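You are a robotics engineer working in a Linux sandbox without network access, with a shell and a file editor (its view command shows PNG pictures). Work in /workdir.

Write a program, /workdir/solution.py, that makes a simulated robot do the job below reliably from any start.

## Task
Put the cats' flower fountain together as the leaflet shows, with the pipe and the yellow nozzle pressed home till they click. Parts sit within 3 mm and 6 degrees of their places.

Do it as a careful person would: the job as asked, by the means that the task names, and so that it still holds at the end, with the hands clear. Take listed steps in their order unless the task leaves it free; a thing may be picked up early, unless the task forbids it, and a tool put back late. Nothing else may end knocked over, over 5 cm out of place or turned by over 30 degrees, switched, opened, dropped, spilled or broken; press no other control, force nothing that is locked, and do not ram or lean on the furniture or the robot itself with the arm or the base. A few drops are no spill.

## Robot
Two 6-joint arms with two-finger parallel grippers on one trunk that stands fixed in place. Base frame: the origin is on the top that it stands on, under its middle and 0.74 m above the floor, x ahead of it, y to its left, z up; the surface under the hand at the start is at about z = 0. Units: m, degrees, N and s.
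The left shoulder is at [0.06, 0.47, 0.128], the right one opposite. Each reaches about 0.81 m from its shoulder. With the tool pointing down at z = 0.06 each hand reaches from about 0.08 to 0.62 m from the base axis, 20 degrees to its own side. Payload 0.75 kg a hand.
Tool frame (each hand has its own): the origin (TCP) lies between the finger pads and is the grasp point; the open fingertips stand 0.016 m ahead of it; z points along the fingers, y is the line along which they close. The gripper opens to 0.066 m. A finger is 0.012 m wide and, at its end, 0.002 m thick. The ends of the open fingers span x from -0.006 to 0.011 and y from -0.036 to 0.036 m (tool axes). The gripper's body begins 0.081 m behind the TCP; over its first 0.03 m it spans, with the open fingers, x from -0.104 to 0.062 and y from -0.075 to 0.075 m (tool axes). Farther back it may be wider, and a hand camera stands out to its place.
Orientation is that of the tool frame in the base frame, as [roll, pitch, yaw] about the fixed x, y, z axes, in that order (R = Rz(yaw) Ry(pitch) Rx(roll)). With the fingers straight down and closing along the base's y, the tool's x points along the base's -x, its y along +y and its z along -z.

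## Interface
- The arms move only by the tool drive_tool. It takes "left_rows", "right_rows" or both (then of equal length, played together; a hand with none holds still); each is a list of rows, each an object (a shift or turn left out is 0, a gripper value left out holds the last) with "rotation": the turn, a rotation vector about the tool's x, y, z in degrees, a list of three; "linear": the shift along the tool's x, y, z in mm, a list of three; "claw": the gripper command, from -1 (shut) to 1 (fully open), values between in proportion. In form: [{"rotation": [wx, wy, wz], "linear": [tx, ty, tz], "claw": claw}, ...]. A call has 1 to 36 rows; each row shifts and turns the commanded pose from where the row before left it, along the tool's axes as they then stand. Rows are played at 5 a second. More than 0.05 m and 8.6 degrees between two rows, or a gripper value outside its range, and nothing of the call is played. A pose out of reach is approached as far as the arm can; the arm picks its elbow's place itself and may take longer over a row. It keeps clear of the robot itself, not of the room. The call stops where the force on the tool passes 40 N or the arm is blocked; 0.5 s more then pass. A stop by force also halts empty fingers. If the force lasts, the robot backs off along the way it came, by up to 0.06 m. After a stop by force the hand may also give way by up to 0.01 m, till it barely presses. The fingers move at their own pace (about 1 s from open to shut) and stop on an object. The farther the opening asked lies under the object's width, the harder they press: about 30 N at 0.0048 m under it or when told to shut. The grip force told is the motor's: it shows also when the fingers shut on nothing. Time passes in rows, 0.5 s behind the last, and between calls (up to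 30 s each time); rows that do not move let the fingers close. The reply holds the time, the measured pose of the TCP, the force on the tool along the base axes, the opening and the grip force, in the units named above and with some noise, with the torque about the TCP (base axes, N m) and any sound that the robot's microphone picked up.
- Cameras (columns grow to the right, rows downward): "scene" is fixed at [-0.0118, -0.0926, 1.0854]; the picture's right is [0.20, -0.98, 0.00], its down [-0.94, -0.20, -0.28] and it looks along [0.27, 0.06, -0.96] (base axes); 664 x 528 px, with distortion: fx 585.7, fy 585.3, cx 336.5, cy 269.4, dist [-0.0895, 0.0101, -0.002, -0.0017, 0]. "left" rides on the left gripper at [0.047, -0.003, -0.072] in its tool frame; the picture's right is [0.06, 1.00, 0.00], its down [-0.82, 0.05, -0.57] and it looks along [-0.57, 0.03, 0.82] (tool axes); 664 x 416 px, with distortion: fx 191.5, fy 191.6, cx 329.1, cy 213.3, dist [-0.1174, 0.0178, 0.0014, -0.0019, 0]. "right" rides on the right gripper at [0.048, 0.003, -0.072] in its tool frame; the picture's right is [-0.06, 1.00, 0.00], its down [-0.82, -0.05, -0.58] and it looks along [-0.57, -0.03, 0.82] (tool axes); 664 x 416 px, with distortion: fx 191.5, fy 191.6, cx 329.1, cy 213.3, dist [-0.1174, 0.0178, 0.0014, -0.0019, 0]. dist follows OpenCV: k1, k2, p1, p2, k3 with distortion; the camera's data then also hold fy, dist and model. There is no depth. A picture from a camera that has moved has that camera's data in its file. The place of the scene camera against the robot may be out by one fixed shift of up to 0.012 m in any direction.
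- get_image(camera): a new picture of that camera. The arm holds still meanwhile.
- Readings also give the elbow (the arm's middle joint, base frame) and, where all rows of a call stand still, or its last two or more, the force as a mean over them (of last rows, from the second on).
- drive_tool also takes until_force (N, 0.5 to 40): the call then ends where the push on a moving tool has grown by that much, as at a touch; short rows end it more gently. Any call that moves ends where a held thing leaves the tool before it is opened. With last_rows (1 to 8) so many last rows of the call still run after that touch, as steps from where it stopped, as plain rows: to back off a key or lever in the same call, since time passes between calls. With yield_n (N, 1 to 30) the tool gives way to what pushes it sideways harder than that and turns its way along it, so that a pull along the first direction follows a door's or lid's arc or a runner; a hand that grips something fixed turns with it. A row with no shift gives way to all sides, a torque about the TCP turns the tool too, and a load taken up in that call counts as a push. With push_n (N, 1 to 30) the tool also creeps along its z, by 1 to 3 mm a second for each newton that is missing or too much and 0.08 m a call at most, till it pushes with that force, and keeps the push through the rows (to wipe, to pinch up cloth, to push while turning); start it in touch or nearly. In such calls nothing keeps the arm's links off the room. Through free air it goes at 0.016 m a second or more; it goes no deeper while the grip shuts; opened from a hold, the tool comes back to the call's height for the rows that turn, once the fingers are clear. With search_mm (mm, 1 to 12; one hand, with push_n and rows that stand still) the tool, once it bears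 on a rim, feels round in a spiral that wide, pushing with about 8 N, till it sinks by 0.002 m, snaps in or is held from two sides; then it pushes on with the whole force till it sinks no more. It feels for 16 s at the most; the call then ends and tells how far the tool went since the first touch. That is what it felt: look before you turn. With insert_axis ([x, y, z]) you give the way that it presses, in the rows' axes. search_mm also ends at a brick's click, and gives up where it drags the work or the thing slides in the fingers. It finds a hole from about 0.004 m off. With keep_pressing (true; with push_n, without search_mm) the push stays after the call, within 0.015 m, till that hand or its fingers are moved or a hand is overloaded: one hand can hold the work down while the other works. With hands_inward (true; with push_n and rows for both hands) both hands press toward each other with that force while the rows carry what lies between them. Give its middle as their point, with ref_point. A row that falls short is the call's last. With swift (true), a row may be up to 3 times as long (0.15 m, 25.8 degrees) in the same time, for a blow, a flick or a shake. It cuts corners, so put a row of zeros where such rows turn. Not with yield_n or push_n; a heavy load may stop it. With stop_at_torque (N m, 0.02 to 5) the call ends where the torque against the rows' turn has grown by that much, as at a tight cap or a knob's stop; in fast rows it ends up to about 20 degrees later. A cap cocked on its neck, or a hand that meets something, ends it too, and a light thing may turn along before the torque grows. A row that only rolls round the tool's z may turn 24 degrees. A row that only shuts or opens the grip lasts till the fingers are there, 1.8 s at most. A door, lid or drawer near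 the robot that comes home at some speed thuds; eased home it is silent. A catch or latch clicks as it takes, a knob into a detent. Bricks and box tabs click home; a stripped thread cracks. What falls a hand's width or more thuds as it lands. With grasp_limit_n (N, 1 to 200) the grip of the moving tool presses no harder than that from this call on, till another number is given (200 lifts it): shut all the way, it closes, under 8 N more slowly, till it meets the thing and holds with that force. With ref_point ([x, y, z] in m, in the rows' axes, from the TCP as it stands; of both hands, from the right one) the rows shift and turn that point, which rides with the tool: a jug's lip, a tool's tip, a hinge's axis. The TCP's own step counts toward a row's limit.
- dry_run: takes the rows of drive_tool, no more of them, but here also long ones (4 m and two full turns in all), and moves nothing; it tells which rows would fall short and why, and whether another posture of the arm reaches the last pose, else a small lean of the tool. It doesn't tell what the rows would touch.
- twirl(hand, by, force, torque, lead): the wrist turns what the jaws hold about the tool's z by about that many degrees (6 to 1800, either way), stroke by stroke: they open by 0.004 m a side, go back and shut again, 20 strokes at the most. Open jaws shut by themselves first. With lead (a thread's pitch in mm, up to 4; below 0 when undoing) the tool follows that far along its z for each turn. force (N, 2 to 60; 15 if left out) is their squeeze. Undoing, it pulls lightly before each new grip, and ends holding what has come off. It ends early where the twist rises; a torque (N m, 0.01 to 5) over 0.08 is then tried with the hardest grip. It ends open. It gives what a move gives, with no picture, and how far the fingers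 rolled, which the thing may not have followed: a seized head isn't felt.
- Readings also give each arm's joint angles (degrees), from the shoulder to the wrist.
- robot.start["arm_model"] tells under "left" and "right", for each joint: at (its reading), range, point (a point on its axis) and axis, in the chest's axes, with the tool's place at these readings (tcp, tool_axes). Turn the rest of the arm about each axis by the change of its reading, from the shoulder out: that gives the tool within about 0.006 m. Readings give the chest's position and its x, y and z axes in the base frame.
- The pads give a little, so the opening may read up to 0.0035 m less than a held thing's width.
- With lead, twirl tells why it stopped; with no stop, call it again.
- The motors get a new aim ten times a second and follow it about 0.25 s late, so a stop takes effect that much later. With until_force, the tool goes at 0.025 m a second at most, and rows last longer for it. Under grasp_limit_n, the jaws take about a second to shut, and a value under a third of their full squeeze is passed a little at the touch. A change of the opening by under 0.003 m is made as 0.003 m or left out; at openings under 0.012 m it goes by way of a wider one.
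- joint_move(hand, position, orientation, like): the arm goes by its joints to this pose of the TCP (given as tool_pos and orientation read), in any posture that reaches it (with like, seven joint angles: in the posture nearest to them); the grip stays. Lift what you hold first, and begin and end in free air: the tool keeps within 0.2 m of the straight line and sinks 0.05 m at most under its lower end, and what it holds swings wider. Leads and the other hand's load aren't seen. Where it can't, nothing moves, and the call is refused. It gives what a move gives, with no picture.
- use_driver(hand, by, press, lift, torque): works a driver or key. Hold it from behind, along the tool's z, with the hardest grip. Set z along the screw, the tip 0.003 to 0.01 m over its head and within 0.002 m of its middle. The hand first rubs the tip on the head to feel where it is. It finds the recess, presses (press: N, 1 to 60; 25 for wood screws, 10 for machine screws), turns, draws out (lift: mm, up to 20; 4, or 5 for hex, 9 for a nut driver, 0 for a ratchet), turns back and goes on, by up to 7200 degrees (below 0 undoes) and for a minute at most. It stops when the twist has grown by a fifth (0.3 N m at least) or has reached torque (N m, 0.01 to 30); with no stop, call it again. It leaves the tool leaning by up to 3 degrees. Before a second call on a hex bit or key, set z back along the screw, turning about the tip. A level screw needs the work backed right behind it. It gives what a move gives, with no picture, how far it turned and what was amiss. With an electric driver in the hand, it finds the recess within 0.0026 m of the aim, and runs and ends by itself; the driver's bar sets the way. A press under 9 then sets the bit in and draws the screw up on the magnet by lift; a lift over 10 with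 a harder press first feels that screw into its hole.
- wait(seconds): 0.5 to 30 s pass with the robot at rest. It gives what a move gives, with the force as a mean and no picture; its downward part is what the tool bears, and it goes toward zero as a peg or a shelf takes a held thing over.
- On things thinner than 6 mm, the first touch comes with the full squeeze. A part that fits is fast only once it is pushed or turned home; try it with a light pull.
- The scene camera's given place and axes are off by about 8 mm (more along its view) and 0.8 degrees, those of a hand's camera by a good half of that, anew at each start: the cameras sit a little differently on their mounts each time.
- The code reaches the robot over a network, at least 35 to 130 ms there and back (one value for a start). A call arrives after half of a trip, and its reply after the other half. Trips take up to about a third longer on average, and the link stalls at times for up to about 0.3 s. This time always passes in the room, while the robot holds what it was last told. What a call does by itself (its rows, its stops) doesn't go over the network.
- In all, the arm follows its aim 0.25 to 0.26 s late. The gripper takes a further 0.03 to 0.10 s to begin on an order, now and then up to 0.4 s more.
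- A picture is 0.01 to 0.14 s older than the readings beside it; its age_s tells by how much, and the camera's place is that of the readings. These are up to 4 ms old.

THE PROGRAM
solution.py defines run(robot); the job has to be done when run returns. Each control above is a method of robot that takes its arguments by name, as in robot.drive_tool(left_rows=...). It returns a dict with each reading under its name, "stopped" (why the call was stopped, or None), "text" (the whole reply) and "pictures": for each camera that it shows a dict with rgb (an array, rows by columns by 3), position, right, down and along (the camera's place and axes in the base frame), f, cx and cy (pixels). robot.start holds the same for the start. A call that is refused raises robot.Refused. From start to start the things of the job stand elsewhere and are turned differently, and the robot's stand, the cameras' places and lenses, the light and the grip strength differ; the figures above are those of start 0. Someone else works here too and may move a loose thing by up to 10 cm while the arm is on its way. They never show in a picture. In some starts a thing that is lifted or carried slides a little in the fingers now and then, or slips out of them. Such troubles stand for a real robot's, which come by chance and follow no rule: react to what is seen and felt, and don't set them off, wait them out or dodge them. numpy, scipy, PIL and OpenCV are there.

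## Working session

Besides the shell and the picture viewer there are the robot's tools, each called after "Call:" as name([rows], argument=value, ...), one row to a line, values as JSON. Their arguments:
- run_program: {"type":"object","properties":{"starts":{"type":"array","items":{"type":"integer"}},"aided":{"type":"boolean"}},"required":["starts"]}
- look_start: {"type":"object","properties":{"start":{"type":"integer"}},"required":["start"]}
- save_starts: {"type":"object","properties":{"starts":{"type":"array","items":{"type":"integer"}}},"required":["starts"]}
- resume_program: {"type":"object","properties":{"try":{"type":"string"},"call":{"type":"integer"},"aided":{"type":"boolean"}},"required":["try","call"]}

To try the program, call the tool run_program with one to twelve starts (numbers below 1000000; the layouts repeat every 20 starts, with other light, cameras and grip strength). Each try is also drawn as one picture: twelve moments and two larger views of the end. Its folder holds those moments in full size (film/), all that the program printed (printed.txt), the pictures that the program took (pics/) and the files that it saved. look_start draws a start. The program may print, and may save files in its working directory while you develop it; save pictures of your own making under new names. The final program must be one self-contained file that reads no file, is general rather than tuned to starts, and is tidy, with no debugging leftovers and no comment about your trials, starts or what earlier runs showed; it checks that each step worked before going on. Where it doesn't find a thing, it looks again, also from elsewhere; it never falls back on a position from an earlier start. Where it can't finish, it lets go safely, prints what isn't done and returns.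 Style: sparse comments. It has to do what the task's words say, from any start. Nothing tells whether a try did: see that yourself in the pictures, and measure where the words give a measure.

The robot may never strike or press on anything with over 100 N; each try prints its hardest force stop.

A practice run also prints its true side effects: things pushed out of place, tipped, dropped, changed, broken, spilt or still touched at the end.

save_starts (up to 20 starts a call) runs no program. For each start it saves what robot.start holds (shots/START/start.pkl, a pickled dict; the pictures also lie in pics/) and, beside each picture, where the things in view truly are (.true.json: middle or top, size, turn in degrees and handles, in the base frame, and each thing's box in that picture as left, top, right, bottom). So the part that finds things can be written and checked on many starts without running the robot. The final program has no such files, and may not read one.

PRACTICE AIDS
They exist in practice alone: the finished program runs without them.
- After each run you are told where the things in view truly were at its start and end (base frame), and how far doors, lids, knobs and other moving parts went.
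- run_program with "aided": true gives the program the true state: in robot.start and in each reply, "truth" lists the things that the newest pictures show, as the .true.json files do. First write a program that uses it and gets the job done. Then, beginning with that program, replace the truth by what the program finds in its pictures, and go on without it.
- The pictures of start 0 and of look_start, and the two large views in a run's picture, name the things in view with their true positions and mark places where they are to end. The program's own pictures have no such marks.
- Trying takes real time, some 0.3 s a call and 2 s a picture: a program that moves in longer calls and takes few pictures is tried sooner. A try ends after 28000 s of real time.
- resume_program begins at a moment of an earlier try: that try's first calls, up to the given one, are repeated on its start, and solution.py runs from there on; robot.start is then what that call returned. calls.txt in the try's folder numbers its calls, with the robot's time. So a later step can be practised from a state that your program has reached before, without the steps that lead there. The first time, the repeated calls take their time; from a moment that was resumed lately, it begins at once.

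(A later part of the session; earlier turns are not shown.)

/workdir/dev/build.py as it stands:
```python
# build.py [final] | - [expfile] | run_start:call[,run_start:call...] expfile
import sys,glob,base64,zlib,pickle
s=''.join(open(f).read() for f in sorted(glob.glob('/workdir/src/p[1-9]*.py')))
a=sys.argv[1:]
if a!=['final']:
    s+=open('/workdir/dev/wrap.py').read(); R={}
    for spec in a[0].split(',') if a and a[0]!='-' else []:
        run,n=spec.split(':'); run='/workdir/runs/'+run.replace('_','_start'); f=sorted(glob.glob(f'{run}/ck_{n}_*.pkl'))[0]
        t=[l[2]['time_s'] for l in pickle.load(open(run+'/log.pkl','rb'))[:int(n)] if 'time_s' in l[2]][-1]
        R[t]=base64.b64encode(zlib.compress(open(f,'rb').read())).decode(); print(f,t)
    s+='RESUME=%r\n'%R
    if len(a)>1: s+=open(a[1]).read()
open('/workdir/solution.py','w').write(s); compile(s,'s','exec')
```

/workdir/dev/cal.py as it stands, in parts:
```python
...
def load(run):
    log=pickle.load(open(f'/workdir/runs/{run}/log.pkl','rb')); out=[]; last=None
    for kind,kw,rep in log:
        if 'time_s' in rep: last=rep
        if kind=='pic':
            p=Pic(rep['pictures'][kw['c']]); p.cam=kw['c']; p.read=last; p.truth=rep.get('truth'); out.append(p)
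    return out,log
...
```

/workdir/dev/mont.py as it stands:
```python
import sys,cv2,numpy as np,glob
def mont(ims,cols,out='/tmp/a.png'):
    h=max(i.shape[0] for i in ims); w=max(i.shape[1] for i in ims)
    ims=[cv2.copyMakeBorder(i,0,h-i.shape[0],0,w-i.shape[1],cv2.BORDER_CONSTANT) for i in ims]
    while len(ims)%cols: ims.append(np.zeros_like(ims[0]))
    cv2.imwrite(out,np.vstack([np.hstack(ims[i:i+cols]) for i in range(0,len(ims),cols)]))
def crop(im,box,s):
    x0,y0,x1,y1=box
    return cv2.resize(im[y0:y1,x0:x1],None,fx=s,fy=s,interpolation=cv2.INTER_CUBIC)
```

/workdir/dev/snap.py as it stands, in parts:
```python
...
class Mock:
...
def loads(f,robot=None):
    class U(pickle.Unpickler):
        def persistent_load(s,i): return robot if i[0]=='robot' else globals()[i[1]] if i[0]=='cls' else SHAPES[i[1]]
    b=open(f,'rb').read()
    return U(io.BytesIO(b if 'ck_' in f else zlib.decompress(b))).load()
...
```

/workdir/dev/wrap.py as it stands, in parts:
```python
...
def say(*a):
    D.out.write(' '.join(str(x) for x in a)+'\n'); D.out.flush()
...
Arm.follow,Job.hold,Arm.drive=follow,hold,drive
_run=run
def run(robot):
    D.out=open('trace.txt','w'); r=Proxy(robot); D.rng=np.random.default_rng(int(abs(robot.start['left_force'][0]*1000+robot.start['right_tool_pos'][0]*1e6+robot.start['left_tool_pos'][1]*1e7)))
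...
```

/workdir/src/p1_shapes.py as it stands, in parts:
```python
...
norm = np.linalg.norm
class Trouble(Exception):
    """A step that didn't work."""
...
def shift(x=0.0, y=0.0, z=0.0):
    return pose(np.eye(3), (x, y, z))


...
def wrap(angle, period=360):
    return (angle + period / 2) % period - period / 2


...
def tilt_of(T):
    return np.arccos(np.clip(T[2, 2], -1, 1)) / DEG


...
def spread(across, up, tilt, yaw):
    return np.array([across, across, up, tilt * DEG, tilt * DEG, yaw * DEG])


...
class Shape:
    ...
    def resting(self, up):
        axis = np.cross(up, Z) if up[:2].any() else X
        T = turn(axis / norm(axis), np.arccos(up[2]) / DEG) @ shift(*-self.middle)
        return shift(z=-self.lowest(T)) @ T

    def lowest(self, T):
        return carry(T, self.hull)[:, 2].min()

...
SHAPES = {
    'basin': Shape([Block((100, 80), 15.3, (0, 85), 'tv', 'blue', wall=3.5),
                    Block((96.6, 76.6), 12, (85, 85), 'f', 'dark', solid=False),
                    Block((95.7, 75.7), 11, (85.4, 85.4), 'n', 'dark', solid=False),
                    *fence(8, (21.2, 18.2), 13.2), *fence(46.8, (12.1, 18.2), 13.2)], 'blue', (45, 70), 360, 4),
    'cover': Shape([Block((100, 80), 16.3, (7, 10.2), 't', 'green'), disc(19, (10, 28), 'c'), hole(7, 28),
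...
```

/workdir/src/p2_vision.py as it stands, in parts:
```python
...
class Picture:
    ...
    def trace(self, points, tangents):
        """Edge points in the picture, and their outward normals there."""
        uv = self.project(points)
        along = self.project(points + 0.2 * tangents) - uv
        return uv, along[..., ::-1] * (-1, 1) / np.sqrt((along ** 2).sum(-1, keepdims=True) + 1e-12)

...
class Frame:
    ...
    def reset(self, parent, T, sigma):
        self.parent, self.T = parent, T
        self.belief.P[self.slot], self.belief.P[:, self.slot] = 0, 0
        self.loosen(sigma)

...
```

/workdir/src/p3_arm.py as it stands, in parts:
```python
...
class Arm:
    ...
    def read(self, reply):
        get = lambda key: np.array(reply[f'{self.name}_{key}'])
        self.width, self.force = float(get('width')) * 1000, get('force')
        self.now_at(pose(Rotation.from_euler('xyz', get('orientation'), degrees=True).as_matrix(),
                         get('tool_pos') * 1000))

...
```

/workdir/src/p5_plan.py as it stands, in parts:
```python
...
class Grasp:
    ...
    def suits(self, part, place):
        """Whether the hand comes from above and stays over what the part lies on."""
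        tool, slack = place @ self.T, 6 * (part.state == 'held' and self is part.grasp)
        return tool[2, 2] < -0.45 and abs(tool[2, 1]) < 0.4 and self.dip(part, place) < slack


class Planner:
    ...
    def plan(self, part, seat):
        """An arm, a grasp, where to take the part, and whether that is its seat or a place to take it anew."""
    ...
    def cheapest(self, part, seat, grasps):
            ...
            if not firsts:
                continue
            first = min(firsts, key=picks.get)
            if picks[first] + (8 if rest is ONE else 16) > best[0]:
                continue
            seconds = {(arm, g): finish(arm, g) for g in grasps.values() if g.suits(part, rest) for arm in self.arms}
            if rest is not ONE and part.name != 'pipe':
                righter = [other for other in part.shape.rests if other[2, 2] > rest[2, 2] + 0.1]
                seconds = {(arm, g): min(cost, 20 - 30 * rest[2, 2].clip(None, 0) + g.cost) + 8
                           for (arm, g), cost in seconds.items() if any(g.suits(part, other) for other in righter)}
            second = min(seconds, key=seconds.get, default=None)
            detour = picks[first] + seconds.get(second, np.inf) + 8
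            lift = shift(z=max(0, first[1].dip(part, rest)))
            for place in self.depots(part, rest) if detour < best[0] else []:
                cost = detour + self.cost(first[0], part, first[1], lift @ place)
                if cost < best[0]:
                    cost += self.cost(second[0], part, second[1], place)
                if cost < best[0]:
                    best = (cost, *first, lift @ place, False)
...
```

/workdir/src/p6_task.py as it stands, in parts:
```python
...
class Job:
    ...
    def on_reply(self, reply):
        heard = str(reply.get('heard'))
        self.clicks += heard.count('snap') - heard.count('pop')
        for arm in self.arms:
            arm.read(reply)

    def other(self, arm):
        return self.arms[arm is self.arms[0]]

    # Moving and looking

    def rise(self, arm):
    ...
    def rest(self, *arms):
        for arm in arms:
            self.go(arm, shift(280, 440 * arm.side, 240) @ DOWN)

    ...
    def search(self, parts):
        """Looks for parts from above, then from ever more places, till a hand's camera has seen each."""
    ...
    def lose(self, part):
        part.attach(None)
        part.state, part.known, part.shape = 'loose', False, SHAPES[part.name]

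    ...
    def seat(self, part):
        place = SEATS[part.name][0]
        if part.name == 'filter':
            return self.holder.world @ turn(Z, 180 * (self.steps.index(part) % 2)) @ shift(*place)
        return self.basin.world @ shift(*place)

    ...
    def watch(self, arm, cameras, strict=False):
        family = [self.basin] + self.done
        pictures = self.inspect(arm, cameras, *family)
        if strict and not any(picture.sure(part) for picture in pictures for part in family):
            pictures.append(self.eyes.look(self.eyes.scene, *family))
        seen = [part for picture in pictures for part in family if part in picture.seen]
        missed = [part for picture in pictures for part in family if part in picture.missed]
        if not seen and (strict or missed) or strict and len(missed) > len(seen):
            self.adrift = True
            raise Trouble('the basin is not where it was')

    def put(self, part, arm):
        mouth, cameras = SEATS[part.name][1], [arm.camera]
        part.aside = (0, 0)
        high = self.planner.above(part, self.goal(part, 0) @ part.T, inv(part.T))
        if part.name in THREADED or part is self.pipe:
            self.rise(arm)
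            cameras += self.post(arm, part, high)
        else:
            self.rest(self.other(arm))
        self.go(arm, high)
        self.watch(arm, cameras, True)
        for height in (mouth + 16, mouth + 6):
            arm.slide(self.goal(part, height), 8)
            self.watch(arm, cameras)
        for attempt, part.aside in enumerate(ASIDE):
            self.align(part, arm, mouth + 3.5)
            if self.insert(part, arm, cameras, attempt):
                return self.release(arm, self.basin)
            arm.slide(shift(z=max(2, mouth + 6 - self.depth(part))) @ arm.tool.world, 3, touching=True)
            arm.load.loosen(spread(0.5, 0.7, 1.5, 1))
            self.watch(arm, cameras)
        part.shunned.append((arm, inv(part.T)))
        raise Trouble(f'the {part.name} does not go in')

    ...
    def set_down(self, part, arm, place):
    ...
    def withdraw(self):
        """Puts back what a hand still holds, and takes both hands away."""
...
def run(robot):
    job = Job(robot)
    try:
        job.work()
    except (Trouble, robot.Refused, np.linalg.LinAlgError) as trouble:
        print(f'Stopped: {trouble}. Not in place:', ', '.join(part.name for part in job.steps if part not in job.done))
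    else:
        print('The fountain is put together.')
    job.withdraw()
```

View /tmp/a.png

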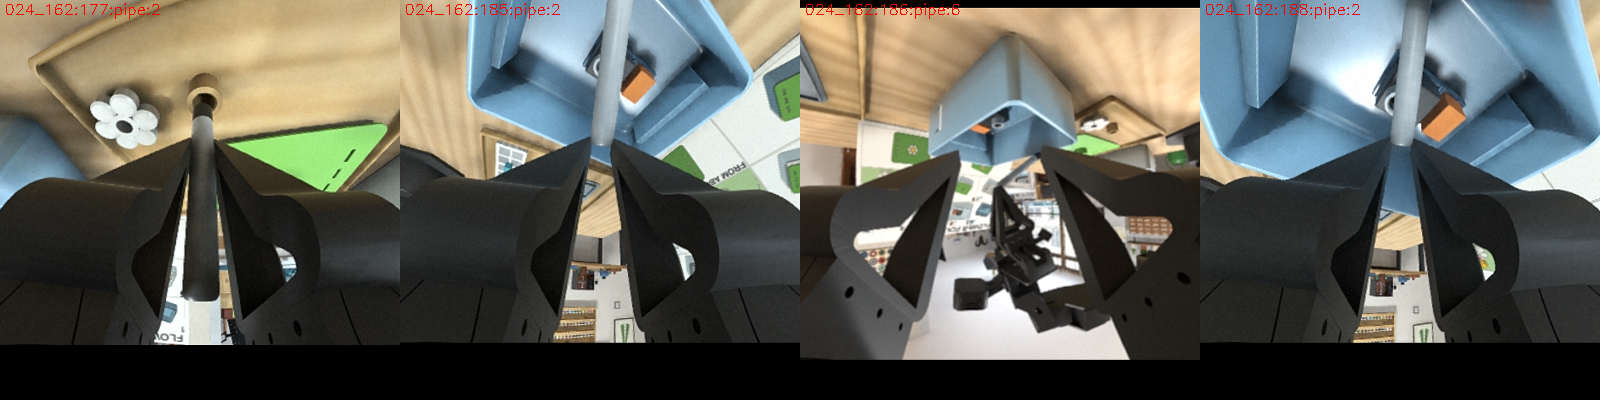

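```bash
cd /workdir; python3 - <<'P'
import glob,re,collections
for run in sorted(glob.glob('runs/0*')):
    try: L=open(run+'/trace.txt').read().split('\n')
    except: continue
    part=None; prev=''
    for l in L:
        if 'slipped out' in l and 'TROUBLE in advance' in l: prev=l.split()[5]
        if l.startswith('== recover') and 'call' in l: part=l.split()[2]
        if l.startswith('   guess') and part and part==prev and part in('nozzle','flower'):
            m=re.search(r'TRUE (.*)',l); print(run[5:],part,m and m.group(1)); prev=''
P
ls runs/024_start168/ck_*advance* | tr '\n' ' '
```

```text
018_start121 nozzle ([0.318, 0.048, 0.098], 0)
018_start122 nozzle ([0.362, 0.007, 0.098], 0)
018_start123 flower ([0.277, 0.164, 0.014], 0)
018_start123 nozzle ([0.318, 0.159, 0.016], 90)
018_start124 flower ([0.201, -0.01, 0.009], 180)
023_start152 flower ([0.269, 0.143, 0.014], 0)
023_start153 nozzle ([0.361, 0.095, 0.014], 0)
023_start156 flower ([0.271, 0.178, 0.014], 0)
023_start156 nozzle ([0.38, 0.166, 0.014], 0)
023_start158 flower ([0.287, 0.134, 0.025], 150)
024_start163 nozzle ([0.384, 0.153, 0.014], 0)
024_start164 flower ([0.266, 0.126, 0.014], 0)
024_start165 flower ([0.25, -0.067, 0.098], 180)
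024_start166 flower ([0.272, 0.295, 0.014], 0)
024_start166 nozzle ([0.366, 0.256, 0.014], 0)
024_start168 nozzle ([0.206, 0.055, 0.011], 117)
024_start169 flower ([0.274, 0.187, 0.014], 0)
024_start170 flower ([0.273, 0.176, 0.014], 0)
024_start170 nozzle ([0.374, 0.155, 0.014], 0)
runs/024_start168/ck_1011_advance.pkl runs/024_start168/ck_1020_advance.pkl runs/024_start168/ck_1176_advance.pkl runs/024_start168/ck_1188_advance.pkl runs/024_start168/ck_123_advance.pkl runs/024_start168/ck_1278_advance.pkl runs/024_start168/ck_160_advance.pkl runs/024_start168/ck_209_advance.pkl runs/024_start168/ck_228_advance.pkl runs/024_start168/ck_295_advance.pkl runs/024_start168/ck_311_advance.pkl runs/024_start168/ck_32_advance.pkl runs/024_start168/ck_354_advance.pkl runs/024_start168/ck_390_advance.pkl runs/024_start168/ck_407_advance.pkl runs/024_start168/ck_432_advance.pkl runs/024_start168/ck_514_advance.pkl runs/024_start168/ck_562_advance.pkl runs/024_start168/ck_58_advance.pkl runs/024_start168/ck_597_advance.pkl runs/024_start168/ck_708_advance.pkl runs/024_start168/ck_720_advance.pkl runs/024_start168/ck_809_advance.pkl runs/024_start168/ck_821_advance.pkl runs/024_start168/ck_827_advance.pkl runs/024_start168/ck_862_advance.pkl runs/024_start168/ck_887_advance.pkl runs/024_start168/ck_910_advance.pkl runs/024_start168/ck_935_advance.pkl runs/024_start168/ck_959_advance.pkl runs/024_start168/ck_983_advance.pkl runs/024_start168/ck_98_advance.pkl 
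```

```bash
cd /workdir/dev; export OMP_NUM_THREADS=1; cat lib.py | head -30; cat > z7.py <<'P'
from snap import *
import time
for extra in ([],[(0,0.6,0.8)],[(0,0.7,0.7)]):
    sh=SHAPES['nozzle']; sh.rests=sh.rests[:4]+[sh.resting(np.array(u)/norm(u)) for u in extra]
    for n in (862,887,935,983):
        job,a,_=loads(f'/workdir/runs/024_start168/ck_{n}_advance.pkl',Mock()); part=a[0]; t=time.time()
        arm,g,place,home=job.planner.plan(part,job.seat(part))
        print(extra,n,'tilt %.0f'%tilt_of(part.world),arm.name,g.yaw,g.lean,g.depth,'->',place[:3,3].round(),'%.0f'%tilt_of(place),home,'%.0fs'%(time.time()-t))
P
python3 z7.py
```

```text
import glob,pickle,json,sys,time
for f in sorted(glob.glob('/workdir/src/p[1-9]*.py')): exec(compile(open(f).read(),f,'exec'))
from mont import *
np.set_printoptions(precision=2,suppress=True,linewidth=220,floatmode='fixed',sign=' ')
NAMES={'fountain basin':'basin','fountain pump':'pump','intake sponge':'sponge','filter holder':'holder','carbon filter':'filter','fountain cover':'cover','fountain flower':'flower','riser pipe':'pipe','yellow nozzle':'nozzle','flower fountain tray':'tray'}
def truth_list(things): return [(NAMES[t['name']],shift(t['centre'][0]*1000,t['centre'][1]*1000,t['foot_top_z'][0]*1000)@turn(Z,t['yaw'])) for t in things if t['name'] in NAMES]
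def truth_of(i):
    tr={}
    for c in ('scene','left','right'):
        for t in json.load(open(f'/workdir/shots/{i}/pics/000_{c}.true.json'))['things']: tr[t['name'],tuple(t['centre'])]=t
    return truth_list(tr.values())
def miss(part,tl):
    c=[T for n,T in tl if n==part.name]
    if not c: return None
    W=part.world; T=min(c,key=lambda T:norm(T[:3,3]-W[:3,3]))
    return np.r_[W[:3,3]-T[:3,3],wrap(yaw_of(W)-yaw_of(T),part.shape.period) if part.shape.period else 0]
def overlay(pic,fits,scale=2,box=None):
    im=cv2.resize(pic.rgb[...,::-1].clip(0,255).astype(np.uint8),None,fx=scale,fy=scale,interpolation=cv2.INTER_CUBIC)
    for f in fits:
        if f is None or not f.count: continue
        for u,m in zip(pic.project(carry(f.pose,f.edges[:,:3])),f.met): cv2.circle(im,tuple((((u+.5)*scale-.5)*16).astype(int)),14,(255,0,255) if m>.3 else (0,0,255),-1,cv2.LINE_AA,4)
    return im if box is None else im[box[1]*scale:box[3]*scale,box[0]*scale:box[2]*scale]
[] 862 tilt 120 left 90 -120 5 -> [ 274.00  153.00   16.00] 120 False 8s
[] 887 tilt 120 left 90 -120 8 -> [ 274.00   73.00   16.00] 120 False 7s
[] 935 tilt 120 left 90 -120 8 -> [ 274.00   73.00   16.00] 120 False 7s
[] 983 tilt 119 right 270 120 8 -> [150.00  -8.00  16.00] 120 False 7s
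[(0, 0.6, 0.8)] 862 tilt 120 left 90 -120 5 -> [ 188.00  124.00   10.00] 90 False 11s
[(0, 0.6, 0.8)] 887 tilt 120 left 90 -120 8 -> [ 188.00  124.00   10.00] 90 False 5s
[(0, 0.6, 0.8)] 935 tilt 120 left 90 -120 8 -> [ 188.00  124.00   10.00] 90 False 12s
[(0, 0.6, 0.8)] 983 tilt 119 right 270 120 8 -> [188.00 -84.00  10.00] 90 False 12s
[(0, 0.7, 0.7)] 862 tilt 120 left 270 90 5 -> [ 186.00  123.00    7.00] 45 False 12s
[(0, 0.7, 0.7)] 887 tilt 120 left 90 -120 8 -> [ 188.00  124.00   10.00] 90 False 12s
[(0, 0.7, 0.7)] 935 tilt 120 left 90 -120 8 -> [ 188.00  124.00   10.00] 90 False 12s
[(0, 0.7, 0.7)] 983 tilt 119 left 270 90 8 -> [ 186.00  123.00    7.00] 45 False 12s
```

```bash
cd /workdir; python3 - <<'P'
f='src/p5_plan.py'; s=open(f).read()
old="""                seconds = {(arm, g): min(cost, 20 - 30 * rest[2, 2].clip(None, 0) + g.cost) + 8
                           for (arm, g), cost in seconds.items() if any(g.suits(part, other) for other in righter)}
"""
new="""                for (arm, g), cost in seconds.items():
                    if any(g.suits(part, other) for other in righter):
                        seconds[arm, g] = min(cost, 20 - 40 * rest[2, 2].clip(None, 0) + g.cost)
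                    seconds[arm, g] += 8
"""
assert old in s; open(f,'w').write(s.replace(old,new))
P
cd dev; export OMP_NUM_THREADS=1; cat > z7.py <<'P'
from snap import *
import time
for n in (862,887,935,983):
    job,a,_=loads(f'/workdir/runs/024_start168/ck_{n}_advance.pkl',Mock()); part=a[0]
    for k in range(4):
        t=time.time()
        arm,g,place,home=job.planner.plan(part,job.seat(part))
        print(n,'tilt %.0f'%tilt_of(part.world),arm.name,g.yaw,g.lean,g.depth,'->',place[:3,3].round(),'%.0f'%tilt_of(place),home,'%.0fs'%(time.time()-t))
        if home: break
        part.reset(None,shift(z=-part.shape.lowest(place))@place,spread(1,1,1,1))
P
python3 z7.py
```

```text
862 tilt 120 left 90 -120 5 -> [ 188.00  124.00   10.00] 90 False 5s
862 tilt 90 left 270 60 8 -> [375.00 -25.00 126.00] 0 True 3s
887 tilt 120 left 90 -120 8 -> [ 188.00  124.00   10.00] 90 False 5s
887 tilt 90 left 270 60 8 -> [375.00 -25.00 126.00] 0 True 3s
935 tilt 120 left 90 -120 8 -> [ 188.00  124.00   10.00] 90 False 5s
935 tilt 90 left 270 60 8 -> [375.00 -26.00 126.00] 0 True 3s
983 tilt 119 right 270 120 8 -> [188.00 -84.00  10.00] 90 False 5s
983 tilt 90 right 90 -60 8 -> [375.00 -26.00 126.00] 0 True 3s
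```

```bash
cd /workdir; python3 - <<'P'
f='src/p6_task.py'; s=open(f).read()
def rep(a,b):
    global s
    assert s.count(a)==1,a; s=s.replace(a,b)
rep("""            raise Trouble('the basin is not where it was')

""","""            raise Trouble('the basin is not where it was')
        return pictures

""")
rep("""        self.watch(arm, cameras, True)
""","""        pictures = self.watch(arm, cameras, True)
        if part in pictures[0].missed and not any(part in picture.seen for picture in pictures):
            self.set_down(part, arm, part.origin)
            part.dropped = True
            self.lose(part)
            raise Trouble(f'the {part.name} lay askew in the fingers')
""")
rep("""        for arm in self.arms:
            with contextlib.suppress(Trouble):
                if arm.load:
                    self.set_down(arm.load, arm, arm.load.origin)
        for arm in self.arms:
            with contextlib.suppress(Trouble):
                self.rest(arm)
""","""        for arm in self.arms * 2:
            with contextlib.suppress(*FAULTS, self.robot.Refused):
                if arm.load:
                    self.set_down(arm.load, arm, arm.load.origin)
        for arm in self.arms * 2:
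            with contextlib.suppress(*FAULTS, self.robot.Refused):
                self.rest(arm)
""")
open(f,'w').write(s)
P
grep -n "FAULTS" src/*.py; python3 -c "import numpy as np,cv2; print(np.linalg.LinAlgError.__mro__, cv2.error.__mro__)"; sed -n 1,30p runs/024_start170/printed.txt
```

```text
src/p6_task.py:471:            with contextlib.suppress(*FAULTS, self.robot.Refused):
src/p6_task.py:475:            with contextlib.suppress(*FAULTS, self.robot.Refused):
(<class 'numpy.linalg.LinAlgError'>, <class 'ValueError'>, <class 'Exception'>, <class 'BaseException'>, <class 'object'>) (<class 'cv2.error'>, <class 'Exception'>, <class 'BaseException'>, <class 'object'>)
Trouble with the holder: the holder has slipped out of the fingers.
Trouble with the holder: the holder is not where it was.
Trouble with the cover: the cover has slipped out of the fingers.
Trouble with the flower: the flower has slipped out of the fingers.
Trouble with the nozzle: the nozzle has slipped out of the fingers.
The fountain is put together.
calls 597 t 968.1 cpu 131
```

```bash
cd /workdir; python3 - <<'P'
f='src/p6_task.py'; s=open(f).read()
s=s.replace("contextlib.suppress(*FAULTS, self.robot.Refused)","contextlib.suppress(Trouble, self.robot.Refused)")
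old=s[s.index("    except (Trouble, robot.Refused, np.linalg.LinAlgError) as trouble:"):]
new="""    except Exception as trouble:
        print(f'Stopped: {trouble}. Not in place:', ', '.join(part.name for part in job.steps if part not in job.done))
    else:
        print('The fountain is put together.')
    job.withdraw()
"""
s=s.replace(old,new); open(f,'w').write(s)
f='dev/wrap.py'; s=open(f).read()
if '_work' not in s:
    s=s.replace("_run=run\n","""_work=Job.work
def work(s):
    try: _work(s)
    except Trouble: raise
    except Exception:
        say(traceback.format_exc()); raise
Job.work=work
_run=run
""")
    open(f,'w').write(s)
P
python3 dev/build.py - && cat dev/end.py | head -40; df -h /workdir | tail -1; du -sh runs
```

```text
# end.py glob: last true pose of each part against its seat
import sys,glob,pickle,numpy as np
NAMES={'fountain basin':'basin','fountain pump':'pump','intake sponge':'sponge','filter holder':'holder','carbon filter':'filter','fountain cover':'cover','fountain flower':'flower','riser pipe':'pipe','yellow nozzle':'nozzle'}
SE={'pump':(8,0,26.5,360),'sponge':(47,0,21,180),'pipe':(0,0,85,0),'holder':(0,0,67.7,180),'filter':(56.5,0,70,180),'cover':(0,0,93,180),'flower':(0,0,116,0),'nozzle':(0,0,135,0)}
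for run in sorted(glob.glob('/workdir/runs/'+sys.argv[1])):
    L=pickle.load(open(run+'/log.pkl','rb')); B=None; last={}; snaps=0
    for k,kw,r in L:
        snaps+=str(r.get('heard')).count('snap')
        if k!='get_image': continue
        for t in r.get('truth',[]):
            if t['name']=='fountain basin': B=t
        for t in r.get('truth',[]):
            n=NAMES.get(t['name'])
            if n in SE and B:
                a=np.radians(B['yaw']); d=(np.array(t['centre'])-B['centre'])*1e3; x,y=d[0]*np.cos(a)+d[1]*np.sin(a),-d[0]*np.sin(a)+d[1]*np.cos(a); s=SE[n]
                key=n
                if n=='filter':
                    if np.hypot(x,y)>110: continue
                    key+='+-'[int(x<0)]; x=abs(x)
                last[key]=(x-s[0],y-s[1],t['centre'][2]*1e3-s[2],(t['yaw']-B['yaw']+s[3]/2)%s[3]-s[3]/2 if s[3] else 0,t['tilt'])
    bad=[k+'(%.0f %.0f %.0f y%.0f t%d)'%v for k,v in last.items() if np.linalg.norm(v[:3])>2.6 or abs(v[3])>3 or v[4]>2]
    print(run[-12:],'snaps',snaps,'' if len(last)==9 else 'only %d'%len(last),*bad)
/dev/vda        252G  9.2G   72G  12% /
7.8G	runs
```

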